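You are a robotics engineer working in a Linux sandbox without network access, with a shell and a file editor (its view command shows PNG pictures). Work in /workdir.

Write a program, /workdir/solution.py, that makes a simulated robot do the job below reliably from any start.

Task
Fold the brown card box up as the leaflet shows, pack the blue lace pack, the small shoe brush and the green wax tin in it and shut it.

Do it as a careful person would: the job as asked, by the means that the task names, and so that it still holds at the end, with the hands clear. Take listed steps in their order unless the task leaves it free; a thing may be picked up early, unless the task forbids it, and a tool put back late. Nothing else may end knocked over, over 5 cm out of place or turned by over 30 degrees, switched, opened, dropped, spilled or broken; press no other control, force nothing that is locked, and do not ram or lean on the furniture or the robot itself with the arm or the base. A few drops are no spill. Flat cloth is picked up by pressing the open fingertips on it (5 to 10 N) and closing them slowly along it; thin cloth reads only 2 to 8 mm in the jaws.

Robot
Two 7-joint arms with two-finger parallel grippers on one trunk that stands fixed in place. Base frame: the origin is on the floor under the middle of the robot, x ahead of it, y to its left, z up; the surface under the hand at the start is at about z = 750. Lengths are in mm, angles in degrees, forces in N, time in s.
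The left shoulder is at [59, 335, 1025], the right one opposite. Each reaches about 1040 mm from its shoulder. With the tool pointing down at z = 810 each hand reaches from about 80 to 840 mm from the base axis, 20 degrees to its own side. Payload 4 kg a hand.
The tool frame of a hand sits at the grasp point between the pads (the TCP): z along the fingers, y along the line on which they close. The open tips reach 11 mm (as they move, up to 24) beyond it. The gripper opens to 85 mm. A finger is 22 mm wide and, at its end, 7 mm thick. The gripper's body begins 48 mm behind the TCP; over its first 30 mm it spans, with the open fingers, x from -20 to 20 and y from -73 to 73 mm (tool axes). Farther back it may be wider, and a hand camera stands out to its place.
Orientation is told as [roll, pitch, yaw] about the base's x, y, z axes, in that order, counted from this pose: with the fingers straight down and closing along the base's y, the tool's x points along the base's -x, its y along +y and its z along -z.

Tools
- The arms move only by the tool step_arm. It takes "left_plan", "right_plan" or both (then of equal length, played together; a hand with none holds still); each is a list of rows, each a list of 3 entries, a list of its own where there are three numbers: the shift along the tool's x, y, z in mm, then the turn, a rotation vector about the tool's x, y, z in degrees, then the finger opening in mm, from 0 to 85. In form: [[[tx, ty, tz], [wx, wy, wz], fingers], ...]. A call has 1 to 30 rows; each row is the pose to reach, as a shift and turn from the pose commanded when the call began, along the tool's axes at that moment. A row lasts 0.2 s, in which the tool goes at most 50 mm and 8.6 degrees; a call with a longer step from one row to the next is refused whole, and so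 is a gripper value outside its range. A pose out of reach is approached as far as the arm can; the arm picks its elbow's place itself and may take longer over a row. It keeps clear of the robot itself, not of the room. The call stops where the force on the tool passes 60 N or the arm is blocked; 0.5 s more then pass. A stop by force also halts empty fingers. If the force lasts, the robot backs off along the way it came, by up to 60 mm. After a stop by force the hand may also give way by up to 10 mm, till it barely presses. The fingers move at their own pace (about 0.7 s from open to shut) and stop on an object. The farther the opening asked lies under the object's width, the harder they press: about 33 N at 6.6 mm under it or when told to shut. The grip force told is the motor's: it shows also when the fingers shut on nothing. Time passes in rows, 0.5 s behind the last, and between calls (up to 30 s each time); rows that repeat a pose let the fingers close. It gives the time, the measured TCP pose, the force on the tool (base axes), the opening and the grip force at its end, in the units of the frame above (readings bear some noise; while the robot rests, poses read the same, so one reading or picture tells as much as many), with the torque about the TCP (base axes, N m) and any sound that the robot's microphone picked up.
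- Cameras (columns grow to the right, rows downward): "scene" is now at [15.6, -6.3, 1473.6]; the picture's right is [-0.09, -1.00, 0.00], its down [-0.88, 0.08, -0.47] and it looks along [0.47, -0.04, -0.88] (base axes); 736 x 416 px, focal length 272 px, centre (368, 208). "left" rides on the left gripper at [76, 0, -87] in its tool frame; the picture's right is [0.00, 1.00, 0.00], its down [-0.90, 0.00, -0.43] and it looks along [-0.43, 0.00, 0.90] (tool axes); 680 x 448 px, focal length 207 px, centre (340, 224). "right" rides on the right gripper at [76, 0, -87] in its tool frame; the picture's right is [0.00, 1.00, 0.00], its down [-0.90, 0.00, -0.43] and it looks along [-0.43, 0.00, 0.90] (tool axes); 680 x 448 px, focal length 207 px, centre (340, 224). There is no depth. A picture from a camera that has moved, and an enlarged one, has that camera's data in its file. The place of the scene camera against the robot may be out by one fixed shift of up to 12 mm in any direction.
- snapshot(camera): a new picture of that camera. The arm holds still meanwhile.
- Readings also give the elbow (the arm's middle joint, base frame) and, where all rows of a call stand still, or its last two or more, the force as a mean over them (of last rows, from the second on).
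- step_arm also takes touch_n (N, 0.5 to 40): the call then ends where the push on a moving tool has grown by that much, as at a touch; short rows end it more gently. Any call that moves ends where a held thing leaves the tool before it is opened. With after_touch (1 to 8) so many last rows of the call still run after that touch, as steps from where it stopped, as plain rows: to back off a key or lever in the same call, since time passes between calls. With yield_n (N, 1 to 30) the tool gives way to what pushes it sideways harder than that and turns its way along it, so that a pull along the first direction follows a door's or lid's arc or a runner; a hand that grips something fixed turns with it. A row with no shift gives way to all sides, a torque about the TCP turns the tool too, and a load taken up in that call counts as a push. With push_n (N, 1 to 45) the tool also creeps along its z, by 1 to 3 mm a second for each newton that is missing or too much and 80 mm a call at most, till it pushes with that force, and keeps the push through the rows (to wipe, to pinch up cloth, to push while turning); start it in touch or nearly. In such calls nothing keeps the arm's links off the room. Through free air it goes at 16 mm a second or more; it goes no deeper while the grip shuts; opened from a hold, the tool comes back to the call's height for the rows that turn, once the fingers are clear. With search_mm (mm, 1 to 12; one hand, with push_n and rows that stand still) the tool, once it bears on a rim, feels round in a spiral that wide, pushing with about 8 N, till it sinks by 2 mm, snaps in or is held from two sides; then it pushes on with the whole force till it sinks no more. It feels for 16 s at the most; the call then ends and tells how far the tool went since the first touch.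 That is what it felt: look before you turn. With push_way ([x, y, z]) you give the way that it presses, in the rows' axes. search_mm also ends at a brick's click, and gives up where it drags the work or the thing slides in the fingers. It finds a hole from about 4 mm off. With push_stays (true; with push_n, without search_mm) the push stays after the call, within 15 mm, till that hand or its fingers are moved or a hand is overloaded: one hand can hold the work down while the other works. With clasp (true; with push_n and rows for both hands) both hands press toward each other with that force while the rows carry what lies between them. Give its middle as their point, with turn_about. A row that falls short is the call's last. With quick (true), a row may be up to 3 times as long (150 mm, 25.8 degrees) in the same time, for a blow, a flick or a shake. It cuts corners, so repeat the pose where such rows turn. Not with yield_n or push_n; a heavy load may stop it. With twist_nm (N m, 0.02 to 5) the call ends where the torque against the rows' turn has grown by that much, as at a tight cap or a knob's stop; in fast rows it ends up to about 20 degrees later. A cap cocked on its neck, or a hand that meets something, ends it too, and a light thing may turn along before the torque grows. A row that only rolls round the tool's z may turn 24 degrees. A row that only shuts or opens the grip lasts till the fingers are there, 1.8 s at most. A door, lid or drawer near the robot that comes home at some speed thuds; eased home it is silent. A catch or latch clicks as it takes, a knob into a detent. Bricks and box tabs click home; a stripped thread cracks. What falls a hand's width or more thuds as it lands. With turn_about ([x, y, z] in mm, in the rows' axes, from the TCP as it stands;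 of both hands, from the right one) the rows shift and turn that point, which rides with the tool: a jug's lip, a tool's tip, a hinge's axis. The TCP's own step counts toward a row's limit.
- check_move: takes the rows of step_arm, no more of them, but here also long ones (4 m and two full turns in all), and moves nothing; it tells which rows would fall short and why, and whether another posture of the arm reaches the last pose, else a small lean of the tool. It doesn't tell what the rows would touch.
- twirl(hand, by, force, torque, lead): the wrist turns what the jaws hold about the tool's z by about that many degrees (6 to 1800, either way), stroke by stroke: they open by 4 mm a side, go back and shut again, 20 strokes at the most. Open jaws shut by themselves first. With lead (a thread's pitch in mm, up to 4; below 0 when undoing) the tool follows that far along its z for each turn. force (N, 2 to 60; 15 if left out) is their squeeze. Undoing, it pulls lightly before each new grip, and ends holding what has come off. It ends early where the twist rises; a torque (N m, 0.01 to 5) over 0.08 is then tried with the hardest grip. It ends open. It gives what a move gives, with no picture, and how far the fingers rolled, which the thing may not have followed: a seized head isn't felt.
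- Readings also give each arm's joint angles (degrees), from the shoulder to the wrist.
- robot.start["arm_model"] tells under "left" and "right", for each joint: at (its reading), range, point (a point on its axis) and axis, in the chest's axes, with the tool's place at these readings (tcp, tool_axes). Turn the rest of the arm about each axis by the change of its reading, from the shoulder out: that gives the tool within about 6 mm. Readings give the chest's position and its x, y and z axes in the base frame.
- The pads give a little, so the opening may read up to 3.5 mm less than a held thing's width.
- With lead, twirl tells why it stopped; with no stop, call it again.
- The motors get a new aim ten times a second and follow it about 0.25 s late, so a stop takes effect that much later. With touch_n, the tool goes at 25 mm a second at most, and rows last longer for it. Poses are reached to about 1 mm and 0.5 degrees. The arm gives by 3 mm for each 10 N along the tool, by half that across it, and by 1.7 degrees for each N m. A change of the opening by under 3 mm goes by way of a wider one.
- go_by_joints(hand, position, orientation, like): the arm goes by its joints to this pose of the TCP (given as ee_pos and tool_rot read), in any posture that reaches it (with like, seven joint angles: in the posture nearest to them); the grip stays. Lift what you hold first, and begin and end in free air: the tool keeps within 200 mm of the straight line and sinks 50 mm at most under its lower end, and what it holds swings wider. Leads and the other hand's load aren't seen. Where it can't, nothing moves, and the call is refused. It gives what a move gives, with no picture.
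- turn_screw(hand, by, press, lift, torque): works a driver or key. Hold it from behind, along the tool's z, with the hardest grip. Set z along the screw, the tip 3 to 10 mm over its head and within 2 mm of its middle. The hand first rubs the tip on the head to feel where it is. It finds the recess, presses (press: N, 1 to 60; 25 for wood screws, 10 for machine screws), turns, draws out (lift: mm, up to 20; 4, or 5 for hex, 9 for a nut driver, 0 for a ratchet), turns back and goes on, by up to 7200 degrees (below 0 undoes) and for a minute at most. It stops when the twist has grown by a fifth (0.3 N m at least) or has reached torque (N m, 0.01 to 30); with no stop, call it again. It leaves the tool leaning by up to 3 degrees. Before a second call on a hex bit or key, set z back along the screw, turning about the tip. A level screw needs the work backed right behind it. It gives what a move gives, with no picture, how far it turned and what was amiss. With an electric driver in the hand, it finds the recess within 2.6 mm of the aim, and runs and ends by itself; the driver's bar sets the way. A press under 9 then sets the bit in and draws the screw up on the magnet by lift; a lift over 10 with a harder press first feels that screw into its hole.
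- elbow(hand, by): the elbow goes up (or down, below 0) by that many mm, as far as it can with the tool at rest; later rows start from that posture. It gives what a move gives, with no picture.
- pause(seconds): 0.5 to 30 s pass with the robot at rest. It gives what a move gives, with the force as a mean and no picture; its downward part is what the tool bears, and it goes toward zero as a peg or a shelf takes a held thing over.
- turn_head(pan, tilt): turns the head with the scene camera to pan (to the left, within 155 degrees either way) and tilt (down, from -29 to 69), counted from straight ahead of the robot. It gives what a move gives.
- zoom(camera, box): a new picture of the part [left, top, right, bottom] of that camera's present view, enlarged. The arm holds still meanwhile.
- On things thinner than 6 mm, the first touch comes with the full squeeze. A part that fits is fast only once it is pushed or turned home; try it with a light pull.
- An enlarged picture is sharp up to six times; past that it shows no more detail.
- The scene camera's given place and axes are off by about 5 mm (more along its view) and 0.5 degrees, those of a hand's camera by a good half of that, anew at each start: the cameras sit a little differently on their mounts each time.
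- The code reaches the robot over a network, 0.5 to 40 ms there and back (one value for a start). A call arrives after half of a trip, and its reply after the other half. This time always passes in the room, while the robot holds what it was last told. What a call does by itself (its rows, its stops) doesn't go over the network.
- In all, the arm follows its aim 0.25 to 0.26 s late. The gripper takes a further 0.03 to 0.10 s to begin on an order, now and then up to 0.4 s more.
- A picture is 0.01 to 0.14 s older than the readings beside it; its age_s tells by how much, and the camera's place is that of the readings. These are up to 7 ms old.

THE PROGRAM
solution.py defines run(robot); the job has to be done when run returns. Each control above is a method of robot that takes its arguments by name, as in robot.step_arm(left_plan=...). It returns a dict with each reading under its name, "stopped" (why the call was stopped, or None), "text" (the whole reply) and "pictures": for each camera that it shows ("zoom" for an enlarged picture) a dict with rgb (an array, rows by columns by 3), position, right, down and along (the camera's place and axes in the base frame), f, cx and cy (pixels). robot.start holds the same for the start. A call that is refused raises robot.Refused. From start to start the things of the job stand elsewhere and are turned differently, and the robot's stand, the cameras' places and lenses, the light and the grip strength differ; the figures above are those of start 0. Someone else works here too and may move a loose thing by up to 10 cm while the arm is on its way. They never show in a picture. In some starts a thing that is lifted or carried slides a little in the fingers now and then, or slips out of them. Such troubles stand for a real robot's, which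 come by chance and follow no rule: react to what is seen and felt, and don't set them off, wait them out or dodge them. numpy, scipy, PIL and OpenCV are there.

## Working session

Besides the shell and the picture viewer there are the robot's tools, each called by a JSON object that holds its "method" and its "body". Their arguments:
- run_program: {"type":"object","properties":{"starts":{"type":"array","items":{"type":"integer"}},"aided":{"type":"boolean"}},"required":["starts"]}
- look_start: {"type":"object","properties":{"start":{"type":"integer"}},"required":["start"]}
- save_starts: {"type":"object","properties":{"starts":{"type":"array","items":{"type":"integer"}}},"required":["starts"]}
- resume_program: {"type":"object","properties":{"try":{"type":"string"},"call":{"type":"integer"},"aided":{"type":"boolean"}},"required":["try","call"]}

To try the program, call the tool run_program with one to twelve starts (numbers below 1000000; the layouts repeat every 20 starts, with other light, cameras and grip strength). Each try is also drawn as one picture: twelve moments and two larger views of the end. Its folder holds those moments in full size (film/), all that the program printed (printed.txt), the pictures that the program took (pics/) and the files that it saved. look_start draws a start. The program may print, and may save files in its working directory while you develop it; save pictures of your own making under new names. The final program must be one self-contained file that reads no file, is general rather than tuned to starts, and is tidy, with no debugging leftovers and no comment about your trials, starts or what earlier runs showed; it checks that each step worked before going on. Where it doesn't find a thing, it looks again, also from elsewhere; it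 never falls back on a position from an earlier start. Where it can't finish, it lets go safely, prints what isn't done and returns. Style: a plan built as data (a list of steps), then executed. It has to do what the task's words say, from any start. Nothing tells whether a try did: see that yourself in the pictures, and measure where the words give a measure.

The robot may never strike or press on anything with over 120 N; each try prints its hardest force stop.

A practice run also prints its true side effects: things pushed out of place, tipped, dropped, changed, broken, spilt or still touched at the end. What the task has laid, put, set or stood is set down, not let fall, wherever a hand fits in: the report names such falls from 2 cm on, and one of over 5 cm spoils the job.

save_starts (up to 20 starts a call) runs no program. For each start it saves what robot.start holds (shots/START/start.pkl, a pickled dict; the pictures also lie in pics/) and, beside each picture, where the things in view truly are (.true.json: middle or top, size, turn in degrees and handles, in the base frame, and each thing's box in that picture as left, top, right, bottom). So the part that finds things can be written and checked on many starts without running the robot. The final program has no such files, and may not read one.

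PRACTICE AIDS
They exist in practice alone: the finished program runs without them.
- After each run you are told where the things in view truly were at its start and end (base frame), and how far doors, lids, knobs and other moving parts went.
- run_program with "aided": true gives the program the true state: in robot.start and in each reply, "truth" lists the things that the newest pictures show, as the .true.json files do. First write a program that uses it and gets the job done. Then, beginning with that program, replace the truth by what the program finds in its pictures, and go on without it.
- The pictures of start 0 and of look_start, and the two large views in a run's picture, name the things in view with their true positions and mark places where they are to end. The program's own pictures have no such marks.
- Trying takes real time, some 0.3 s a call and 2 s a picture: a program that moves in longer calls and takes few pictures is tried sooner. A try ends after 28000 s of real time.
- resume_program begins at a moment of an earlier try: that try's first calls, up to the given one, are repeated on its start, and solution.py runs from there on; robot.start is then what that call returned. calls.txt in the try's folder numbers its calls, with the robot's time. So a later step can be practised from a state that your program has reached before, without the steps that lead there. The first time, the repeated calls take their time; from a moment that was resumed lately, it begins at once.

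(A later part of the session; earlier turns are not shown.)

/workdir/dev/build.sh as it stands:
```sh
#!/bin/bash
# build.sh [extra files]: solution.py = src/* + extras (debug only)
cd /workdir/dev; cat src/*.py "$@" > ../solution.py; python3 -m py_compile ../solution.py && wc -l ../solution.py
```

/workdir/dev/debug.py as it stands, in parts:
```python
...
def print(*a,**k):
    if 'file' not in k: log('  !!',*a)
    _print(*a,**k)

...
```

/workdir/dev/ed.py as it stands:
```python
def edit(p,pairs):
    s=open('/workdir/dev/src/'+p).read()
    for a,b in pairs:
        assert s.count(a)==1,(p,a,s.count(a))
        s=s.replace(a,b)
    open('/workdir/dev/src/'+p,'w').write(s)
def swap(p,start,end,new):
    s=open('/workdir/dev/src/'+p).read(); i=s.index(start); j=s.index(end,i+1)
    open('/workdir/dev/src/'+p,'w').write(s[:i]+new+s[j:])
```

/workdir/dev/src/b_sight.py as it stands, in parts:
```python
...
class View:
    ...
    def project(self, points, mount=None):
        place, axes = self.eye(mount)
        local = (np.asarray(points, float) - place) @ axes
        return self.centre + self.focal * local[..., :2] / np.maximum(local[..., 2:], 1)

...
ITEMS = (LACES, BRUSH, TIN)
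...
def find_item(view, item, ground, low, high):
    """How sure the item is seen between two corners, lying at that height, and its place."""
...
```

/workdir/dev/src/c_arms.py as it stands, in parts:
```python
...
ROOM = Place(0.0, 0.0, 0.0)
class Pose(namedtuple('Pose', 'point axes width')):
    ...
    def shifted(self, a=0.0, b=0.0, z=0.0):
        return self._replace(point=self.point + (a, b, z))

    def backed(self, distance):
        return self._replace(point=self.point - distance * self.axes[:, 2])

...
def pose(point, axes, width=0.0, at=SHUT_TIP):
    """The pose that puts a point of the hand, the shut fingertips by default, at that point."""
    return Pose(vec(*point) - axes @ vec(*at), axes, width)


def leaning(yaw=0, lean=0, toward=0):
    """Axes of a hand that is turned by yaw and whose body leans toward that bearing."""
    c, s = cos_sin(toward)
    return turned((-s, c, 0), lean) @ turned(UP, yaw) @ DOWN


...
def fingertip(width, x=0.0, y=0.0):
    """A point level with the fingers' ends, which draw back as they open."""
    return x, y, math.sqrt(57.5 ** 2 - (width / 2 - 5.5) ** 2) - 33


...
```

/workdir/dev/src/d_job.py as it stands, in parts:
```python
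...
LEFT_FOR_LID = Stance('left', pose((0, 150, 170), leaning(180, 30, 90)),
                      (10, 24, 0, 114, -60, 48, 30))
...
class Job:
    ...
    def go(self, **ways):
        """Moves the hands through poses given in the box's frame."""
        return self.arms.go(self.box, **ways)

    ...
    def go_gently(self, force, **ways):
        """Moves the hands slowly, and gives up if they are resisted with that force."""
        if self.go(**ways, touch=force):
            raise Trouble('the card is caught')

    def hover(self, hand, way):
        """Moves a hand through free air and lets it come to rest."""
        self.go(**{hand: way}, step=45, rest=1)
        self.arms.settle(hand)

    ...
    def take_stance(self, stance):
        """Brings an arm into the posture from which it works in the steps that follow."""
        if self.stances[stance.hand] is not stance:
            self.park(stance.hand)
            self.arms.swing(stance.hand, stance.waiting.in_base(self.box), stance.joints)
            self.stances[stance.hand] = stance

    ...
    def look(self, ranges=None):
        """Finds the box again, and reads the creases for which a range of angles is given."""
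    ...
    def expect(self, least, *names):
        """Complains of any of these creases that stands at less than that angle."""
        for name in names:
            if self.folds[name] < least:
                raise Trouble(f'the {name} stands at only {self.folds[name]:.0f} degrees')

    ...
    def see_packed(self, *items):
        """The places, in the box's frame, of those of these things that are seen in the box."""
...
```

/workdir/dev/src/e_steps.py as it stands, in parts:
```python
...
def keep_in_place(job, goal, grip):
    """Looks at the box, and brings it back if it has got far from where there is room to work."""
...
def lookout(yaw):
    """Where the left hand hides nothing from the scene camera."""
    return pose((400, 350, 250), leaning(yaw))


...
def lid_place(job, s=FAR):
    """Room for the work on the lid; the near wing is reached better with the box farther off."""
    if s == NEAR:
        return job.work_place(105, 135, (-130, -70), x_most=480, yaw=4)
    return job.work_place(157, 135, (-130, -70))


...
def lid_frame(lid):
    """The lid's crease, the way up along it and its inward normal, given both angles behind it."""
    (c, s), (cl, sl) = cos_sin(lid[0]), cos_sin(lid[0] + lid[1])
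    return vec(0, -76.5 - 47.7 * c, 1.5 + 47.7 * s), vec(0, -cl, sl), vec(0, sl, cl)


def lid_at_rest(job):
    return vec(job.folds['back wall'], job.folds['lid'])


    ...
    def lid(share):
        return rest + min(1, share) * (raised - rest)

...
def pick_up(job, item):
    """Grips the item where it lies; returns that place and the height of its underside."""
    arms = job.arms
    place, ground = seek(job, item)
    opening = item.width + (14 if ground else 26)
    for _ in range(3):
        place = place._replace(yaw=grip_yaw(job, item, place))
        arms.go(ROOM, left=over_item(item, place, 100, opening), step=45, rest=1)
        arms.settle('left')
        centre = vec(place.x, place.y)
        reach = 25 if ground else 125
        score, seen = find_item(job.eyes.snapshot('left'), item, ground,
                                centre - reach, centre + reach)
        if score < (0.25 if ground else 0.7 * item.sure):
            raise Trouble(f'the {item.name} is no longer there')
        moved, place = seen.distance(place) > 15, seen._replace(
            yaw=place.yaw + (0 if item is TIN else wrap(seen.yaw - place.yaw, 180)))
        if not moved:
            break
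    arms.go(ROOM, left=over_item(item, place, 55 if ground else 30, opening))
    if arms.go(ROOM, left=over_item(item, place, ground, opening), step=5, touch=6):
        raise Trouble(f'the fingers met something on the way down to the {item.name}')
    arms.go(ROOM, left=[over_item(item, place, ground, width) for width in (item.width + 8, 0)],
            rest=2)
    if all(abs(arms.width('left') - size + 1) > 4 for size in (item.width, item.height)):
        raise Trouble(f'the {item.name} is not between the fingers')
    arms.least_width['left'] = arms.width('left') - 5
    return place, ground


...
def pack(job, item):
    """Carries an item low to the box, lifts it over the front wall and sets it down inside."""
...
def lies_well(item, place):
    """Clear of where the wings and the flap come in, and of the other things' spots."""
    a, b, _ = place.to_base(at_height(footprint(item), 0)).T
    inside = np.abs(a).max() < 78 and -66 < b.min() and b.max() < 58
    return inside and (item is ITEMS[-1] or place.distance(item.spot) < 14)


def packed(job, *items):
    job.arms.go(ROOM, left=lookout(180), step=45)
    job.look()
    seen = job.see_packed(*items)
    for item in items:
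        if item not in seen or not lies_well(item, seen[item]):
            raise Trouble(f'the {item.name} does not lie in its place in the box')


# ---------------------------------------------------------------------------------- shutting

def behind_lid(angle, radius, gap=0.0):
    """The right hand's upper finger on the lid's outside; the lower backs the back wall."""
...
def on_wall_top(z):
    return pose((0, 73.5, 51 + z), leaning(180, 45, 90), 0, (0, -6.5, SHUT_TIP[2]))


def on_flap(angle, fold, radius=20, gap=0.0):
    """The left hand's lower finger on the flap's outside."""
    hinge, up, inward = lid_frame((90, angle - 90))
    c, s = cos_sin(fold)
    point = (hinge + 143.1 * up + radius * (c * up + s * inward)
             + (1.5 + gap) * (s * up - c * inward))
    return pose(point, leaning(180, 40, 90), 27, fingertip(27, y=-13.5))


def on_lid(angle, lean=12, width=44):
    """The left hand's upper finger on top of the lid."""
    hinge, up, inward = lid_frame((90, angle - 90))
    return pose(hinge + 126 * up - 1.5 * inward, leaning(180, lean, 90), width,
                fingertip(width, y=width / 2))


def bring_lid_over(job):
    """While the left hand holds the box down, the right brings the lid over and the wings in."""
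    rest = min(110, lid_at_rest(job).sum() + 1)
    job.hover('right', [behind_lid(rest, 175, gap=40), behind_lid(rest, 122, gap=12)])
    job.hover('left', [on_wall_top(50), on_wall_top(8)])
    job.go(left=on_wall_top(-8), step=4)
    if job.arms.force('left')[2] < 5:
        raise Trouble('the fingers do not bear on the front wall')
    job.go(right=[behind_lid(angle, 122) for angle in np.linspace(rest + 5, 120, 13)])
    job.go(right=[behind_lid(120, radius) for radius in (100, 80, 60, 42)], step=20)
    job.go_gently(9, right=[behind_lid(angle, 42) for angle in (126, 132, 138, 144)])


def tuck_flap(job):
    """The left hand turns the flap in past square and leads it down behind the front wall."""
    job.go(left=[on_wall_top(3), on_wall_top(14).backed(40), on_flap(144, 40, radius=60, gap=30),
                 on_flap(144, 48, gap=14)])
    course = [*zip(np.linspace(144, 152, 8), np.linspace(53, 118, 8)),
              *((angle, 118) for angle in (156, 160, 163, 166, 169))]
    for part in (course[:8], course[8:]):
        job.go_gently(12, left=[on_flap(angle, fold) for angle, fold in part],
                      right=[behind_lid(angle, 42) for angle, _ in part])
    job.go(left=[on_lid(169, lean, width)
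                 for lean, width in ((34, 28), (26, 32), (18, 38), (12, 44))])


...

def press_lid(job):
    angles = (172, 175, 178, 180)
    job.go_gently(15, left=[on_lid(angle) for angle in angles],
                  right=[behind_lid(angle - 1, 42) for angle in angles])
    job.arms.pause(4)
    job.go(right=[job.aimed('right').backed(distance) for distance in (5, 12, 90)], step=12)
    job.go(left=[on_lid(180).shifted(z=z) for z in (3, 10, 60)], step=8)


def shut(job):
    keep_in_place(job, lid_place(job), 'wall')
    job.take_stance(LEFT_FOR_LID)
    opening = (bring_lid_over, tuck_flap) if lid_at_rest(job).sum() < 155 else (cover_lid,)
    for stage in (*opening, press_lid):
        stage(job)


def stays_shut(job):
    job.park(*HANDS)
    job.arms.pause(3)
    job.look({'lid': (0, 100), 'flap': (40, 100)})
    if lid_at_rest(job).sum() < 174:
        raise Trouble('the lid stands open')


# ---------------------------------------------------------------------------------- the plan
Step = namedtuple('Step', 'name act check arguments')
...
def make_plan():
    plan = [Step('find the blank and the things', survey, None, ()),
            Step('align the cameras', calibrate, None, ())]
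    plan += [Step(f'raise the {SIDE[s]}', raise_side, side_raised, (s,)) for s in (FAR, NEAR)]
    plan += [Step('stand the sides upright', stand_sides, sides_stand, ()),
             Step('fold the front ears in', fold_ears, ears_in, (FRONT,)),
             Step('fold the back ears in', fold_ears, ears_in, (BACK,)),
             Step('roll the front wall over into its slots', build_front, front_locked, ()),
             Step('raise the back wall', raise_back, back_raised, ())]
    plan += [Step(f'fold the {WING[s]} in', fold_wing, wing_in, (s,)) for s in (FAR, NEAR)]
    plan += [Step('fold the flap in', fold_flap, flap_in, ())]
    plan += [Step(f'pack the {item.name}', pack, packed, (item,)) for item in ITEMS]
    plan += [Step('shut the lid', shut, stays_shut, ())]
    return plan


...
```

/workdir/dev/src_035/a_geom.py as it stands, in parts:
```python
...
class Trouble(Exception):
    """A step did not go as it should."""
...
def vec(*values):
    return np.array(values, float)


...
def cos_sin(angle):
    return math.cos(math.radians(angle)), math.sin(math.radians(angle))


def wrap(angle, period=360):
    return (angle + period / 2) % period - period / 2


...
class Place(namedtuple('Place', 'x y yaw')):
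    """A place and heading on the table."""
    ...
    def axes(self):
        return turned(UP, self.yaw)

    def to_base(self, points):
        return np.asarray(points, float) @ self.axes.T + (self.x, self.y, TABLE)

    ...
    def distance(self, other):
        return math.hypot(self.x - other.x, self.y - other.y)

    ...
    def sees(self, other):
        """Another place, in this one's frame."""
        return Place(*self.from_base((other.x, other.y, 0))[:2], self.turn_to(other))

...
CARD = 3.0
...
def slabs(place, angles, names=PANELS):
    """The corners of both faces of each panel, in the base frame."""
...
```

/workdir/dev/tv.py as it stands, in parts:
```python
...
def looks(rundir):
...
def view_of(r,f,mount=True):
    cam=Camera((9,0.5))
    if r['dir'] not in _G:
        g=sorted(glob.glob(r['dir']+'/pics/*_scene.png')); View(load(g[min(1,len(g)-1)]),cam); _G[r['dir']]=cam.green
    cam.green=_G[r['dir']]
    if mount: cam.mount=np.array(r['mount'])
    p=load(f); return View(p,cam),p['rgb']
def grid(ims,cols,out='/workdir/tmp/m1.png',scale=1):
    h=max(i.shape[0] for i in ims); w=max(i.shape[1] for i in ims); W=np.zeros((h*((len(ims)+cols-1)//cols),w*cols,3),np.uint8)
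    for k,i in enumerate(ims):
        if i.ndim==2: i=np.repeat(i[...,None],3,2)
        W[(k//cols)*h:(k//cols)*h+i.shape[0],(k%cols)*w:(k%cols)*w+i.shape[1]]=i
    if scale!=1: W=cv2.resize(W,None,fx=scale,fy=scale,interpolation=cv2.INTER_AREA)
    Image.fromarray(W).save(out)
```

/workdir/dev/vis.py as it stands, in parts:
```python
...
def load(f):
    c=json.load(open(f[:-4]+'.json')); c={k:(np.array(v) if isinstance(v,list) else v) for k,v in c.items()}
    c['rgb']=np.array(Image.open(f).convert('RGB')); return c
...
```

```bash
cd /workdir/dev
python3 - <<'E'
exec(open('ed.py').read())
swap('e_steps.py','def on_flap(','def on_lid(','''def on_flap(angle, fold, gap=0.0, spread=0.0):
    """The left hand's lower finger on the flap's outside, and the upper one over the lid."""
    hinge, up, inward = lid_frame((90, angle - 90))
    c, s = cos_sin(fold)
    radius = np.interp(angle, (163, 169), (28, 20))
    width = 8 + 0.95 * radius + spread
    point = (hinge + 143.1 * up + radius * (c * up + s * inward)
             + (1.5 + gap) * (s * up - c * inward))
    return pose(point, leaning(180, 40, 90), width, fingertip(width, y=-width / 2))


''')
swap('e_steps.py','def tuck_flap(','def press_lid(','''def tuck_flap(job, start):
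    """The left hand turns the flap in past square and leads it down behind the front wall."""
    ready = on_flap(start, job.folds['flap'] - 5, gap=12, spread=7)
    job.go(left=[ready.backed(30), ready])
    angles = np.linspace(start, max(start, 152), 8)
    folds = np.linspace(job.folds['flap'], 122, 8)
    job.go_gently(12, left=[on_flap(angle, fold, spread=7) for angle, fold in zip(angles, folds)],
                  right=[behind_lid(angle, 42) for angle in angles])
    angles = [angle for angle in (156, 160, 163, 166, 169) if angle > start]
    job.go_gently(12, left=[on_flap(angle, 122) for angle in angles],
                  right=[behind_lid(angle, 42) for angle in angles])
    job.go(left=[on_lid(169, lean, width)
                 for lean, width in ((34, 28), (26, 32), (18, 38), (12, 44))])


''')
edit('e_steps.py',[("""    job.go_gently(9, right=[behind_lid(angle, 42) for angle in (126, 132, 138, 144)])
""","""    job.go_gently(9, right=[behind_lid(angle, 42) for angle in (126, 132, 138, 144)])
    job.go(left=[on_wall_top(3), on_wall_top(14).backed(40), on_wall_top(80).shifted(b=50)])
"""),
("""    keep_in_place(job, lid_place(job), 'wall')
    job.take_stance(LEFT_FOR_LID)
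    opening = (bring_lid_over, tuck_flap) if lid_at_rest(job).sum() < 155 else (cover_lid,)
    for stage in (*opening, press_lid):
        stage(job)
""","""    \"\"\"Shuts the lid, from wherever it stands.\"\"\"
    angle = lid_at_rest(job).sum()
    if angle < 100:
        keep_in_place(job, lid_place(job), 'wall')
    job.take_stance(LEFT_FOR_LID)
    if angle < 140:
        bring_lid_over(job)
        angle = 144
    else:
        job.hover('right', [behind_lid(min(angle - 3, 165), 42).backed(gap) for gap in (90, 10)])
    if angle < 168:
        tuck_flap(job, angle)
    else:
        job.hover('left', [on_lid(169).shifted(z=z) for z in (80, 30)])
    press_lid(job)
"""),
("""        raise Trouble('the lid stands open')
""","""        raise Trouble('the lid stands open')
    job.expect(75, 'flap')
"""),
("opening = item.width + (14 if ground else 26)","opening = item.width + (14 if job.box.distance(place) < 160 else 26)"),
])
E
cat src/*.py > /tmp/all.py; python3 - <<'E'
exec(open('/tmp/all.py').read())
np.set_printoptions(precision=1,suppress=True)
hinge,up,inward=lid_frame((90,54)); c,s=cos_sin(40)
print('old waypoint',hinge+143.1*up+60*(c*up+s*inward)+31.5*(s*up-c*inward))
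c,s=cos_sin(53); print('flap tip',hinge+143.1*up+39*(c*up+s*inward))
for p in (on_wall_top(14).backed(40),on_wall_top(80).shifted(b=50),on_flap(144,48,12,7).backed(30),on_flap(144,48,12,7),on_flap(164,90,12,7).backed(30),on_flap(164,90,12,7),on_flap(164,122,0,7),on_flap(169,122)):
    print(p.tip,p.width,[p.point+p.axes@fingertip(p.width,y=k*p.width/2) for k in(-1,1)])
E
```

```text
old waypoint [  0.  101.3 160.5]
flap tip [  0.   76.6 121.9]
[ 0.  97.2 97.9] 0 [array([ 0. , 97.2, 97.9]), array([ 0. , 97.2, 97.9])]
[ -0.  118.9 135.6] 0 [array([ -0. , 118.9, 135.6]), array([ -0. , 118.9, 135.6])]
[ -0.   71.7 175.7] 41.599999999999994 [array([  0. ,  88.7, 163.7]), array([ -0. ,  56.9, 190.4])]
[ -0.   52.4 152.7] 41.599999999999994 [array([  0. ,  69.5, 140.7]), array([ -0. ,  37.6, 167.4])]
[ -0.   84.2 101.4] 40.33333333333333 [array([  0. , 100.7,  89.7]), array([ -0. ,  69.8, 115.6])]
[-0.  64.9 78.5] 40.33333333333333 [array([ 0. , 81.4, 66.7]), array([-0. , 50.5, 92.7])]
[-0.  38.7 74.3] 40.33333333333333 [array([ 0. , 55.1, 62.6]), array([-0. , 24.3, 88.5])]
[-0.  47.7 65.8] 27.0 [array([ 0. , 58.2, 57.3]), array([-0. , 37.5, 74.7])]
```

```bash
cd /workdir/dev; cat > /tmp/t7.py <<'E'
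exec(open('/workdir/dev/tv.py').read())
FLOOR_AREA = vec(*[(a, b, 0) for a in (-65, 65) for b in (-60, 60)])
for d in sorted(glob.glob('/workdir/runs/03[57]_start*')):
    st=[json.load(open(f)) for f in sorted(glob.glob(d+'/state_*.json'))]
    st=[s for s in st if s['step']=='shut the lid']
    if not st: continue
    n=st[0]['n']
    calls=[l.split() for l in open(d+'/calls.txt')]
    zc=[int(c[0]) for c in calls if c[3]=='zoom']; zf=sorted(glob.glob(d+'/pics/*_zoom.png'),key=lambda f:int(os.path.basename(f).split('_')[0]))
    M=dict(zip(zc[len(zc)-len(zf):],zf))
    r={'dir':d,'mount':st[0]['cams']['scene'][0]}; v,rgb=view_of(r,M[n]); box=Place(*st[0]['box'])
    floor=box.to_base(FLOOR_AREA); o=[]
    for item in ITEMS:
        sc,p=find_item(v,item,CARD,floor.min(0)[:2],floor.max(0)[:2]); q=box.sees(p)
        o.append('%.2f (%.0f %.0f %.0f)'%(sc,q.x,q.y,wrap(q.yaw,180)))
    print(d[-12:],*o)
E
python3 /tmp/t7.py
```

```text
035_start141 0.76 (-21 22 -2) 0.62 (-25 -36 -2) 0.54 (45 -1 0)
035_start142 0.84 (-23 22 2) 0.66 (-26 -34 2) 0.52 (46 -1 -0)
035_start143 0.82 (-21 22 -2) 0.66 (-25 -36 -2) 0.47 (46 -2 0)
035_start145 0.82 (-19 22 2) 0.65 (-23 -34 2) 0.54 (48 0 -0)
035_start146 0.77 (-21 24 1) 0.65 (-22 -38 1) 0.55 (45 1 -1)
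035_start148 0.78 (-19 22 2) 0.66 (-24 -32 2) 0.55 (48 1 -0)
035_start149 0.63 (-19 24 2) 0.68 (-17 -34 0) 0.59 (51 -0 0)
035_start150 0.80 (-19 20 2) 0.64 (-23 -36 -2) 0.55 (47 -1 0)
035_start151 0.78 (-19 18 -2) 0.65 (-21 -36 -2) 0.55 (46 1 0)
037_start152 0.76 (-21 20 2) 0.73 (-17 -34 2) 0.45 (44 1 -0)
037_start153 0.77 (-19 22 2) 0.69 (-20 -36 2) 0.54 (44 -3 -0)Traceback (most recent call last):
  File "/tmp/t7.py", line 11, in <module>
    r={'dir':d,'mount':st[0]['cams']['scene'][0]}; v,rgb=view_of(r,M[n]); box=Place(*st[0]['box'])
                                                                   ~^^^
KeyError: 280
```

```bash
cd /workdir/dev; python3 - <<'E'
exec(open('ed.py').read())
swap('e_steps.py','def packed(job','# ---------------------------------------------------------------------------------- shutting','''def misplaced(job, items):
    job.arms.go(ROOM, left=lookout(180), step=45)
    job.look()
    seen = job.see_packed(*items)
    return [item for item in items if item not in seen or not lies_well(item, seen[item])]


def packed(job, *items):
    names = [item.name for item in misplaced(job, items)]
    if names:
        raise Trouble(f'not in place in the box: {", ".join(names)}')


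def repack(job, *items):
    for item in misplaced(job, items):
        pack(job, item)


''')
edit('e_steps.py',[("""    plan += [Step('shut the lid', shut, stays_shut, ())]
""","""    plan += [Step('see that all three things lie in place', repack, packed, ITEMS),
             Step('shut the lid', shut, stays_shut, ())]
""")])
E
grep -h -E "look a0\.[0-8]" ../runs/037_start*/log.txt | cut -c1-140; cat > /tmp/t4.py <<'E'
exec(open('/workdir/dev/tv.py').read())
ims=[]
for n in (152,167):
    r,f=[(r,f) for r,f in looks('/workdir/runs/037_start%d'%n) if r['n']==38][0]; v,rgb=view_of(r,f)
    im=rgb.copy()
    for faces in slabs(Place(*r['box']),r['folds']):
        cv2.polylines(im,[np.round(v.project(faces[0])).astype(np.int32)],True,(255,0,255),1)
    ims.append(im)
grid(ims,2)
E
python3 /tmp/t4.py
```

```text
  @29 look a0.76 0.4s box[430 -133 -0] err[1.2 2.4 0.1] | 
  @38 look a0.76 0.7s box[430 -134 0] err[1.1 2.5 -0.1] | SF=44/45
  @29 look a0.75 0.4s box[430 -138 -0] err[-0.4 1.6 0.0] | 
  @38 look a0.75 0.7s box[430 -137 0] err[-0.2 1.2 -0.1] | SF=48/48
  @29 look a0.73 0.5s box[378 -119 0] err[-0.3 1.8 -0.3] | 
  @38 look a0.73 0.6s box[378 -121 0] err[-0.2 2.0 -0.4] | SF=40/44
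  @29 look a0.72 0.4s box[379 -189 0] err[-1.0 1.1 -0.0] | 
  @38 look a0.71 0.7s box[379 -187 -0] err[-0.9 1.3 0.2] | SF=48/49
```

View /workdir/tmp/m1.png

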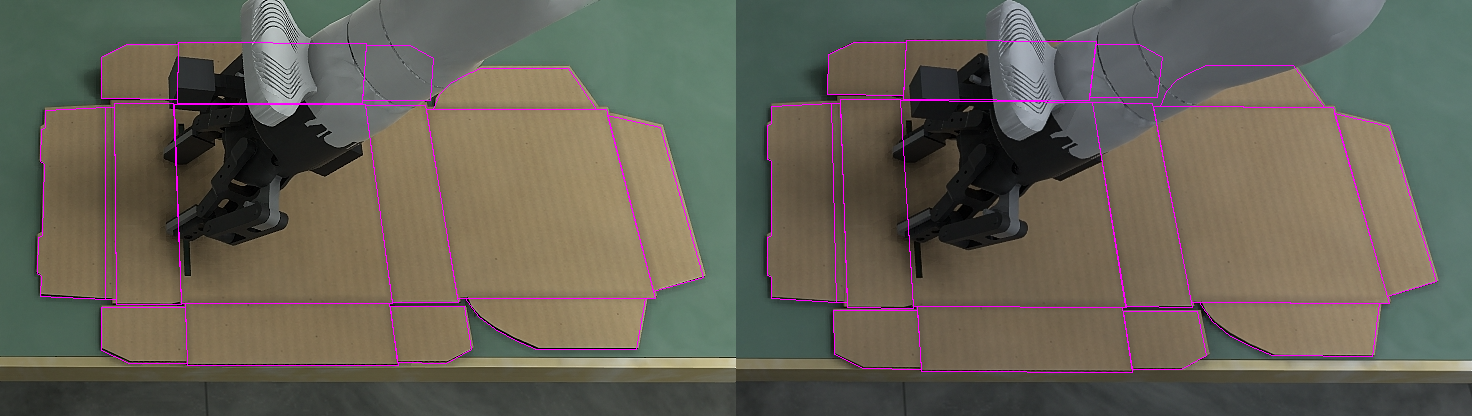

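```bash
cd /workdir/dev; ./build.sh debug.py; python3 dry2.py 0 2 2>&1 | tail -12
```

```text
1895 ../solution.py
Traceback (most recent call last):
  File "/workdir/dev/dry2.py", line 77, in <module>
    if step.check: step.check(job,*step.arguments)
                   ~~~~~~~~~~^^^^^^^^^^^^^^^^^^^^^
  File "<string>", line 820, in stays_shut
  File "<string>", line 124, in expect
Trouble: the flap stands at only 53 degrees
```

```bash
cd /workdir/dev; grep -n "def look" -A14 dry2.py | head -40
```

```text
24:def look(job,r=None):
25-    for k in r or ():
26-        job.folds[k]=95 if 'wing' in k else (47 if W.step.startswith('raise') else 82) if 'side' in k else (-38 if 'near' in k else -12) if 'ear' in k and W.step.startswith('stand') else 85 if 'ear' in k else 88 if 'wing' in k else {'back wall':39,'flap':53,'lid':90}[k]
27-        if k=='lid': job.folds['back wall']=90
28-Job.look=look
29-Job.see_packed=lambda job,*its:{i:i.spot for i in its if i not in W.items}
30-_lf=press_tabs
31-def press_tabs(job): _lf(job); job.arms.clicks=2
32-_pu=pick_up
33-def pick_up(job,item):
34-    W.item=item; r=_pu(job,item); W.items.pop(item); return r
35-def panel_points(folds):
36-    out=[]
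37-    for name,(axes,shift) in fold_up(folds).items():
38-        o=PANELS[name].outline.astype('f4'); lo,hi=o.min(0),o.max(0)
```

```bash
cd /workdir/dev; sed -i "s/'flap':53,'lid':90/'flap':90 if 'lid' in r else 53,'lid':90/" dry2.py; python3 dry2.py 0 2 2>&1 | tail -12 | cut -c1-220
```

```text
0 foot 648 t=414 pack blue lace pack:box=1 | pack green wax tin:box=1
2 foot 688 t=416 raise near side:mast=-8 | pack blue lace pack:box=1 | pack green wax tin:box=1
```

{"method": "run_program", "body": {"starts": [161,162,163,165,166,168,169,171,172,173,174,187], "aided": true}}

```text
start 161: the program ran to its end; ended at 483 s after 267 calls; force stops 0; side effects: none; picture: runs/039_start161/film.png
truly, at the start (base frame, mm): brown card box middle [466.0, -100.0, 751.0], turned 150.0 degrees; blue lace pack middle [318.0, 229.0, 759.0], turned -52.0 degrees; brown card box inside top [466.0, -101.0, 753.0], turned 150.0 degrees; small shoe brush middle [498.0, 230.0, 760.0], turned 121.0 degrees; green wax tin middle [478.0, 127.0, 760.0], turned 99.0 degrees; brown card box back wall middle [417.0, -187.0, 751.0], turned to -0.0 degrees (shut 90.0, open 0.0); brown card box right side middle [370.0, -45.0, 751.0], turned to -0.0 degrees (shut 90.0, open 0.0); brown card box front wall middle [516.0, -12.0, 751.0], turned to -0.0 degrees (shut 90.0, open 0.0); brown card box left side middle [563.0, -155.0, 751.0], turned to 0.0 degrees (shut 90.0, open 0.0); brown card box right back ear middle [321.0, -132.0, 751.0], turned to 0.0 degrees (shut 90.0, open 0.0); brown card box wall top middle [530.0, 11.0, 751.0], turned to -0.0 degrees (shut 90.0, open 0.0); brown card box right front ear middle [421.0, 44.0, 751.0], turned to -0.0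 degrees (shut 90.0, open 0.0); brown card box left back ear middle [513.0, -242.0, 751.0], turned to 0.0 degrees (shut 90.0, open 0.0); brown card box inner wall middle [543.0, 35.0, 751.0], turned to 0.0 degrees (shut 90.0, open 0.0); brown card box left front ear middle [613.0, -66.0, 751.0], turned to -0.0 degrees (shut 90.0, open 0.0); brown card box lid middle [369.0, -270.0, 751.0], turned to 0.0 degrees (shut 90.0, open 0.0)
truly, at the end (base frame, mm): brown card box middle [436.0, -55.0, 751.0], turned -179.0 degrees; blue lace pack middle [413.0, -29.0, 762.0], turned 1.0 degrees; brown card box inside top [436.0, -56.0, 753.0], turned -179.0 degrees; small shoe brush middle [411.0, -88.0, 763.0], turned -179.0 degrees; green wax tin middle [479.0, -51.0, 763.0], turned 100.0 degrees; brown card box wall top middle [434.0, 19.0, 800.0], turned to 85.7 degrees (shut 90.0, open 0.0); brown card box front wall middle [434.0, 22.0, 776.0], turned to 89.4 degrees (shut 90.0, open 0.0); brown card box lid flap middle [434.0, 11.0, 780.0], turned to 87.1 degrees (shut 90.0, open 0.0); brown card box inner wall middle [434.0, 15.0, 776.0], turned to 93.4 degrees (shut 90.0, open 0.0); brown card box lid middle [436.0, -62.0, 800.0], turned to 92.5 degrees (shut 90.0, open 0.0); brown card box left lid wing middle [516.0, -57.0, 781.0], turned to 94.5 degrees (shut 90.0, open 0.0); brown card box right lid wing middle [354.0, -60.0, 781.0], turned to 92.4 degrees (shut 90.0, open 0.0); brown card box right side middle [349.0, -56.0, 776.0], turned to 89.2 degrees (shut 90.0, open 0.0); brown card box left side middle [522.0, -53.0, 776.0], turned to 89.2 degrees (shut 90.0, open 0.0); brown card box back wall middle [437.0, -132.0, 776.0], turned to 87.4 degrees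 (shut 90.0, open 0.0); brown card box right back ear middle [377.0, -129.0, 776.0], turned to 89.4 degrees (shut 90.0, open 0.0)
truly, parts that move: brown card box back wall turns from 90 (shut) to 0 (open) degrees: -0 at the start, -0.8 to 90.5 on the way, 87.4 at the end; brown card box right side turns from 90 (shut) to 0 (open) degrees: -0 at the start, -0 to 147.3 on the way, 89.2 at the end; brown card box front wall turns from 90 (shut) to 0 (open) degrees: -0 at the start, -0 to 90.8 on the way, 89.4 at the end; brown card box left side turns from 90 (shut) to 0 (open) degrees: 0 at the start, 0 to 149.8 on the way, 89.2 at the end; brown card box right back ear turns from 90 (shut) to 0 (open) degrees: 0 at the start, -30.2 to 150.9 on the way, 89.4 at the end; brown card box wall top turns from 90 (shut) to 0 (open) degrees: -0 at the start, -0 to 96.2 on the way, 85.7 at the end; brown card box right front ear turns from 90 (shut) to 0 (open) degrees: -0 at the start, -30.2 to 155.4 on the way, 89.6 at the end; brown card box left back ear turns from 90 (shut) to 0 (open) degrees: 0 at the start, -40.5 to 149.4 on the way, 89.4 at the end
The box is folded, packed and shut.

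start 162: the program ran to its end; ended at 485 s after 267 calls; force stops 0; side effects: none; picture: runs/039_start162/film.png
truly, at the start (base frame, mm): brown card box middle [469.0, -48.0, 751.0], turned -178.0 degrees; blue lace pack middle [302.0, 95.0, 759.0], turned 40.0 degrees; brown card box inside top [470.0, -50.0, 753.0], turned -178.0 degrees; small shoe brush middle [445.0, 271.0, 760.0], turned -145.0 degrees; green wax tin middle [633.0, 155.0, 760.0], turned 45.0 degrees; brown card box back wall middle [473.0, -149.0, 751.0], turned to -0.0 degrees (shut 90.0, open 0.0); brown card box right back ear middle [363.0, -152.0, 751.0], turned to 0.0 degrees (shut 90.0, open 0.0); brown card box right side middle [359.0, -52.0, 751.0], turned to 0.0 degrees (shut 90.0, open 0.0); brown card box inner wall middle [463.0, 107.0, 751.0], turned to 0.0 degrees (shut 90.0, open 0.0); brown card box lid middle [477.0, -244.0, 751.0], turned to 0.0 degrees (shut 90.0, open 0.0); brown card box left back ear middle [584.0, -144.0, 751.0], turned to 0.0 degrees (shut 90.0, open 0.0); brown card box right lid wing middle [377.0, -251.0, 751.0], turned to 0.0 degrees (shut 90.0, open 0.0); brown card box wall top middle [464.0, 80.0, 751.0], turned to -0.0 degrees (shut 90.0, open 0.0); brown card box left side middle [580.0, -44.0, 751.0], turned to 0.0 degrees (shut 90.0, open 0.0); brown card box front wall middle [466.0, 53.0, 751.0], turned to -0.0 degrees (shut 90.0, open 0.0); brown card box left lid wing middle [577.0, -243.0, 751.0], turned to 0.0 degrees (shut 90.0, open 0.0)
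truly, at the end (base frame, mm): brown card box middle [435.0, -70.0, 751.0], turned -179.0 degrees; green wax tin middle [477.0, -68.0, 763.0], turned 46.0 degrees; brown card box wall top middle [433.0, 3.0, 800.0], turned to 84.4 degrees (shut 90.0, open 0.0); brown card box front wall middle [433.0, 7.0, 776.0], turned to 89.4 degrees (shut 90.0, open 0.0); brown card box lid flap middle [433.0, -5.0, 780.0], turned to 87.0 degrees (shut 90.0, open 0.0); brown card box inner wall middle [433.0, 0.0, 777.0], turned to 94.7 degrees (shut 90.0, open 0.0); brown card box right front ear middle [376.0, 2.0, 776.0], turned to 89.6 degrees (shut 90.0, open 0.0); brown card box lid middle [435.0, -77.0, 800.0], turned to 92.6 degrees (shut 90.0, open 0.0); brown card box right lid wing middle [354.0, -76.0, 781.0], turned to 94.0 degrees (shut 90.0, open 0.0); brown card box left lid wing middle [515.0, -73.0, 781.0], turned to 94.4 degrees (shut 90.0, open 0.0); brown card box right side middle [348.0, -72.0, 776.0], turned to 89.6 degrees (shut 90.0, open 0.0); brown card box left side middle [521.0, -68.0, 776.0], turned to 89.2 degrees (shut 90.0, open 0.0); brown card box back wall middle [436.0, -148.0, 776.0], turned to 87.4 degrees (shut 90.0, open 0.0); brown card box right back ear middle [376.0, -145.0, 776.0], turned to 89.4 degrees (shut 90.0, open 0.0); brown card box left back ear middle [496.0, -142.0, 776.0], turned to 89.5 degrees (shut 90.0, open 0.0); brass lace tip middle [348.0, -685.0, 753.0], turned -90.0 degrees
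truly, parts that move: brown card box back wall turns from 90 (shut) to 0 (open) degrees: -0 at the start, -0.4 to 90.5 on the way, 87.4 at the end; brown card box right back ear turns from 90 (shut) to 0 (open) degrees: 0 at the start, -51.3 to 153.4 on the way, 89.4 at the end; brown card box right side turns from 90 (shut) to 0 (open) degrees: 0 at the start, 0 to 152.6 on the way, 89.6 at the end; brown card box inner wall turns from 90 (shut) to 0 (open) degrees: 0 at the start, 0 to 108.9 on the way, 94.7 at the end; brown card box lid turns from 90 (shut) to 0 (open) degrees: 0 at the start, -0.4 to 92.6 on the way, 92.6 at the end; brown card box left back ear turns from 90 (shut) to 0 (open) degrees: 0 at the start, -27.9 to 151 on the way, 89.5 at the end; brown card box right lid wing turns from 90 (shut) to 0 (open) degrees: 0 at the start, 0 to 172 on the way, 94 at the end; brown card box wall top turns from 90 (shut) to 0 (open) degrees: -0 at the start, -0 to 96.7 on the way, 84.4 at the end
The box is folded, packed and shut.

start 163: the program ran to its end; ended at 492 s after 276 calls; force stops 0; side effects: none; picture: runs/039_start163/film.png
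truly, at the start (base frame, mm): brown card box middle [473.0, -114.0, 751.0], turned -180.0 degrees; blue lace pack middle [308.0, 67.0, 759.0], turned -61.0 degrees; brown card box inside top [473.0, -116.0, 753.0], turned -180.0 degrees; small shoe brush middle [642.0, 154.0, 760.0], turned 157.0 degrees; green wax tin middle [464.0, 183.0, 760.0], turned -89.0 degrees; brown card box right side middle [363.0, -115.0, 751.0], turned to 0.0 degrees (shut 90.0, open 0.0); brown card box back wall middle [474.0, -215.0, 751.0], turned to -0.0 degrees (shut 90.0, open 0.0); brown card box right back ear middle [364.0, -215.0, 751.0], turned to 0.0 degrees (shut 90.0, open 0.0); brown card box front wall middle [473.0, -14.0, 751.0], turned to -0.0 degrees (shut 90.0, open 0.0); brown card box right front ear middle [362.0, -13.0, 751.0], turned to -0.0 degrees (shut 90.0, open 0.0); brown card box left side middle [584.0, -114.0, 751.0], turned to 0.0 degrees (shut 90.0, open 0.0); brown card box wall top middle [472.0, 14.0, 751.0], turned to -0.0 degrees (shut 90.0, open 0.0); brown card box left back ear middle [585.0, -214.0, 751.0], turned to 0.0 degrees (shut 90.0, open 0.0); brown card box inner wall middle [472.0, 41.0, 751.0], turned to 0.0 degrees (shut 90.0, open 0.0); brown card box lid middle [475.0, -311.0, 751.0], turned to 0.0 degrees (shut 90.0, open 0.0); brown card box left front ear middle [583.0, -11.0, 751.0], turned to -0.0 degrees (shut 90.0, open 0.0)
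truly, at the end (base frame, mm): brown card box middle [430.0, -66.0, 751.0], turned -179.0 degrees; blue lace pack middle [405.0, -41.0, 762.0], turned 1.0 degrees; brown card box inside top [430.0, -68.0, 753.0], turned -179.0 degrees; small shoe brush middle [405.0, -101.0, 763.0], turned -179.0 degrees; green wax tin middle [473.0, -65.0, 763.0], turned -89.0 degrees; brown card box wall top middle [429.0, 7.0, 800.0], turned to 83.7 degrees (shut 90.0, open 0.0); brown card box front wall middle [429.0, 11.0, 776.0], turned to 89.4 degrees (shut 90.0, open 0.0); brown card box lid flap middle [429.0, -1.0, 781.0], turned to 87.2 degrees (shut 90.0, open 0.0); brown card box inner wall middle [429.0, 3.0, 777.0], turned to 95.4 degrees (shut 90.0, open 0.0); brown card box lid middle [430.0, -73.0, 800.0], turned to 92.3 degrees (shut 90.0, open 0.0); brown card box left lid wing middle [511.0, -69.0, 782.0], turned to 94.5 degrees (shut 90.0, open 0.0); brown card box right lid wing middle [349.0, -71.0, 782.0], turned to 94.4 degrees (shut 90.0, open 0.0); brown card box left side middle [517.0, -65.0, 776.0], turned to 89.2 degrees (shut 90.0, open 0.0); brown card box right side middle [344.0, -67.0, 776.0], turned to 90.1 degrees (shut 90.0, open 0.0); brown card box back wall middle [431.0, -144.0, 776.0], turned to 87.4 degrees (shut 90.0, open 0.0); brown card box right back ear middle [371.0, -140.0, 775.0], turned to 89.4 degrees (shut 90.0, open 0.0)
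truly, parts that move: brown card box right side turns from 90 (shut) to 0 (open) degrees: 0 at the start, 0 to 155.9 on the way, 90.1 at the end; brown card box back wall turns from 90 (shut) to 0 (open) degrees: -0 at the start, -0.6 to 90.5 on the way, 87.4 at the end; brown card box right back ear turns from 90 (shut) to 0 (open) degrees: 0 at the start, -62.5 to 154.8 on the way, 89.4 at the end; brown card box front wall turns from 90 (shut) to 0 (open) degrees: -0 at the start, -0 to 90.7 on the way, 89.4 at the end; brown card box right front ear turns from 90 (shut) to 0 (open) degrees: -0 at the start, -62.5 to 156.6 on the way, 89.6 at the end; brown card box left side turns from 90 (shut) to 0 (open) degrees: 0 at the start, 0 to 145.6 on the way, 89.2 at the end; brown card box wall top turns from 90 (shut) to 0 (open) degrees: -0 at the start, -0.1 to 97.3 on the way, 83.7 at the end; brown card box left back ear turns from 90 (shut) to 0 (open) degrees: 0 at the start, -26.1 to 153.3 on the way, 89.4 at the end
The box is folded, packed and shut.

start 165: the program ran to its end; ended at 480 s after 271 calls; force stops 0; side effects: none; picture: runs/039_start165/film.png
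truly, at the start (base frame, mm): brown card box middle [463.0, -118.0, 751.0], turned -168.0 degrees; blue lace pack middle [364.0, 143.0, 759.0], turned 27.0 degrees; brown card box inside top [463.0, -120.0, 753.0], turned -168.0 degrees; small shoe brush middle [474.0, 212.0, 760.0], turned 108.0 degrees; green wax tin middle [684.0, 172.0, 760.0], turned 104.0 degrees; brown card box inner wall middle [429.0, 34.0, 751.0], turned to 0.0 degrees (shut 90.0, open 0.0); brown card box left front ear middle [548.0, 6.0, 751.0], turned to -0.0 degrees (shut 90.0, open 0.0); brown card box wall top middle [435.0, 7.0, 751.0], turned to -0.0 degrees (shut 90.0, open 0.0); brown card box right side middle [354.0, -142.0, 751.0], turned to 0.0 degrees (shut 90.0, open 0.0); brown card box back wall middle [484.0, -216.0, 751.0], turned to -0.0 degrees (shut 90.0, open 0.0); brown card box right back ear middle [376.0, -240.0, 751.0], turned to 0.0 degrees (shut 90.0, open 0.0); brown card box front wall middle [441.0, -19.0, 751.0], turned to -0.0 degrees (shut 90.0, open 0.0); brown card box left side middle [571.0, -94.0, 751.0], turned to 0.0 degrees (shut 90.0, open 0.0); brown card box right front ear middle [332.0, -42.0, 751.0], turned to -0.0 degrees (shut 90.0, open 0.0); brown card box left back ear middle [592.0, -192.0, 751.0], turned to 0.0 degrees (shut 90.0, open 0.0); brown card box lid middle [505.0, -309.0, 751.0], turned to 0.0 degrees (shut 90.0, open 0.0)
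truly, at the end (base frame, mm): brown card box middle [435.0, -71.0, 751.0], turned -179.0 degrees; blue lace pack middle [410.0, -45.0, 762.0], turned 1.0 degrees; green wax tin middle [479.0, -66.0, 763.0], turned 105.0 degrees; brown card box wall top middle [434.0, 2.0, 800.0], turned to 86.9 degrees (shut 90.0, open 0.0); brown card box front wall middle [434.0, 5.0, 776.0], turned to 89.4 degrees (shut 90.0, open 0.0); brown card box inner wall middle [434.0, -2.0, 776.0], turned to 92.3 degrees (shut 90.0, open 0.0); brown card box lid flap middle [434.0, -6.0, 778.0], turned to 86.3 degrees (shut 90.0, open 0.0); brown card box lid middle [435.0, -79.0, 798.0], turned to 93.4 degrees (shut 90.0, open 0.0); brown card box left lid wing middle [516.0, -74.0, 780.0], turned to 94.0 degrees (shut 90.0, open 0.0); brown card box right lid wing middle [354.0, -77.0, 780.0], turned to 92.5 degrees (shut 90.0, open 0.0); brown card box left side middle [522.0, -70.0, 776.0], turned to 89.4 degrees (shut 90.0, open 0.0); brown card box right side middle [349.0, -73.0, 776.0], turned to 89.8 degrees (shut 90.0, open 0.0); brown card box back wall middle [436.0, -149.0, 776.0], turned to 87.4 degrees (shut 90.0, open 0.0); brown card box left back ear middle [496.0, -144.0, 776.0], turned to 89.4 degrees (shut 90.0, open 0.0); leaflet middle [818.0, -130.0, 883.0], turned -90.0 degrees
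truly, parts that move: brown card box inner wall turns from 90 (shut) to 0 (open) degrees: 0 at the start, 0 to 109.1 on the way, 92.3 at the end; brown card box left front ear turns from 90 (shut) to 0 (open) degrees: -0 at the start, -31.3 to 154 on the way, 89.6 at the end; brown card box wall top turns from 90 (shut) to 0 (open) degrees: -0 at the start, -0 to 96.8 on the way, 86.9 at the end; brown card box right side turns from 90 (shut) to 0 (open) degrees: 0 at the start, 0 to 154 on the way, 89.8 at the end; brown card box back wall turns from 90 (shut) to 0 (open) degrees: -0 at the start, -0.8 to 90.5 on the way, 87.4 at the end; brown card box right back ear turns from 90 (shut) to 0 (open) degrees: 0 at the start, -56.2 to 156.2 on the way, 89.4 at the end; brown card box front wall turns from 90 (shut) to 0 (open) degrees: -0 at the start, -0 to 90.8 on the way, 89.4 at the end; brown card box left side turns from 90 (shut) to 0 (open) degrees: 0 at the start, 0 to 147.6 on the way, 89.4 at the end
The box is folded, packed and shut.

start 166: the program ran to its end; ended at 349 s after 180 calls; force stops 0; side effects: none; picture: runs/039_start166/film.png
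truly, at the start (base frame, mm): brown card box middle [379.0, -95.0, 751.0], turned -148.0 degrees; blue lace pack middle [467.0, 269.0, 759.0], turned -88.0 degrees; brown card box inside top [380.0, -96.0, 753.0], turned -148.0 degrees; small shoe brush middle [576.0, 180.0, 760.0], turned 27.0 degrees; green wax tin middle [555.0, 285.0, 760.0], turned -43.0 degrees; brown card box back wall middle [432.0, -180.0, 751.0], turned to -0.0 degrees (shut 90.0, open 0.0); brown card box left back ear middle [525.0, -122.0, 751.0], turned to 0.0 degrees (shut 90.0, open 0.0); brown card box left side middle [473.0, -36.0, 751.0], turned to 0.0 degrees (shut 90.0, open 0.0); brown card box lid middle [482.0, -261.0, 751.0], turned to 0.0 degrees (shut 90.0, open 0.0); brown card box right back ear middle [338.0, -238.0, 751.0], turned to 0.0 degrees (shut 90.0, open 0.0); brown card box left lid wing middle [569.0, -211.0, 751.0], turned to 0.0 degrees (shut 90.0, open 0.0); brown card box right side middle [285.0, -153.0, 751.0], turned to 0.0 degrees (shut 90.0, open 0.0); brown card box front wall middle [326.0, -9.0, 751.0], turned to -0.0 degrees (shut 90.0, open 0.0); leaflet middle [714.0, -126.0, 883.0], turned -79.0 degrees; brown card box right lid wing middle [398.0, -317.0, 751.0], turned to 0.0 degrees (shut 90.0, open 0.0); brown card box left front ear middle [419.0, 51.0, 751.0], turned to -0.0 degrees (shut 90.0, open 0.0)
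truly, at the end (base frame, mm): brown card box middle [435.0, -69.0, 751.0], turned 179.0 degrees; blue lace pack middle [467.0, 269.0, 759.0], turned -88.0 degrees; brown card box inside top [435.0, -71.0, 753.0], turned 179.0 degrees; small shoe brush middle [576.0, 180.0, 760.0], turned 27.0 degrees; green wax tin middle [555.0, 285.0, 760.0], turned -43.0 degrees; brown card box lid flap middle [432.0, -337.0, 832.0], turned to 1.3 degrees (shut 90.0, open 0.0); brown card box wall top middle [436.0, 4.0, 800.0], turned to 84.3 degrees (shut 90.0, open 0.0); brown card box front wall middle [436.0, 8.0, 776.0], turned to 89.4 degrees (shut 90.0, open 0.0); brown card box inner wall middle [436.0, 1.0, 777.0], turned to 94.8 degrees (shut 90.0, open 0.0); brown card box left front ear middle [494.0, 4.0, 776.0], turned to 89.6 degrees (shut 90.0, open 0.0); brown card box right front ear middle [378.0, 5.0, 776.0], turned to 89.6 degrees (shut 90.0, open 0.0); brown card box lid middle [433.0, -257.0, 789.0], turned to 23.2 degrees (shut 90.0, open 0.0); brown card box right lid wing middle [332.0, -258.0, 790.0], turned to 0.2 degrees (shut 90.0, open 0.0); brown card box left lid wing middle [533.0, -261.0, 790.0], turned to 0.6 degrees (shut 90.0, open 0.0); brown card box left side middle [522.0, -70.0, 776.0], turned to 89.0 degrees (shut 90.0, open 0.0); brown card box right side middle [348.0, -68.0, 776.0], turned to 89.6 degrees (shut 90.0, open 0.0)
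truly, parts that move: brown card box back wall turns from 90 (shut) to 0 (open) degrees: -0 at the start, -0.8 to 4.8 on the way, 4.6 at the end; brown card box left back ear turns from 90 (shut) to 0 (open) degrees: 0 at the start, -43.1 to 148.1 on the way, 81.8 at the end; brown card box left side turns from 90 (shut) to 0 (open) degrees: 0 at the start, 0 to 150.3 on the way, 89 at the end; brown card box lid turns from 90 (shut) to 0 (open) degrees: 0 at the start, -0.4 to 23.2 on the way, 23.2 at the end; brown card box right back ear turns from 90 (shut) to 0 (open) degrees: 0 at the start, -48.3 to 154.3 on the way, 85.7 at the end; brown card box left lid wing turns from 90 (shut) to 0 (open) degrees: 0 at the start, 0 to 0.7 on the way, 0.6 at the end; brown card box right side turns from 90 (shut) to 0 (open) degrees: 0 at the start, 0 to 151.8 on the way, 89.6 at the end; brown card box front wall turns from 90 (shut) to 0 (open) degrees: -0 at the start, -0 to 90.8 on the way, 89.4 at the end
Trying to raise the back wall: the back wall stands at only 17 degrees.
Trying to raise the back wall: the back wall stands at only 17 degrees.
Trying to raise the back wall: the back wall stands at only 18 degrees.
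Trying to raise the back wall: the back wall stands at only 19 degrees.
Not done: raise the back wall; fold the far wing in; fold the near wing in; fold the flap in; pack the blue lace pack; pack the small shoe brush; pack the green wax tin; see that all three things lie in place; shut the lid.

start 168: the program ran to its end; ended at 611 s after 342 calls; force stops 0; side effects: kit box flap is still touched; picture: runs/039_start168/film.png
truly, at the start (base frame, mm): brown card box middle [451.0, -60.0, 751.0], turned -179.0 degrees; blue lace pack middle [413.0, 253.0, 759.0], turned 87.0 degrees; brown card box inside top [451.0, -62.0, 753.0], turned -179.0 degrees; small shoe brush middle [543.0, 218.0, 760.0], turned -24.0 degrees; green wax tin middle [257.0, 79.0, 760.0], turned 103.0 degrees; brown card box left back ear middle [563.0, -159.0, 751.0], turned to 0.0 degrees (shut 90.0, open 0.0); brown card box back wall middle [452.0, -161.0, 751.0], turned to -0.0 degrees (shut 90.0, open 0.0); brown card box left lid wing middle [554.0, -258.0, 751.0], turned to 0.0 degrees (shut 90.0, open 0.0); brown card box lid middle [454.0, -256.0, 751.0], turned to 0.0 degrees (shut 90.0, open 0.0); leaflet middle [721.0, -65.0, 883.0], turned -82.0 degrees; brown card box left side middle [561.0, -58.0, 751.0], turned to 0.0 degrees (shut 90.0, open 0.0); brown card box inner wall middle [448.0, 95.0, 751.0], turned to 0.0 degrees (shut 90.0, open 0.0); brown card box wall top middle [449.0, 68.0, 751.0], turned to -0.0 degrees (shut 90.0, open 0.0); brown card box right back ear middle [342.0, -162.0, 751.0], turned to 0.0 degrees (shut 90.0, open 0.0); brown card box right lid wing middle [353.0, -261.0, 751.0], turned to 0.0 degrees (shut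 90.0, open 0.0); brown card box lid flap middle [455.0, -347.0, 751.0], turned to 0.0 degrees (shut 90.0, open 0.0)
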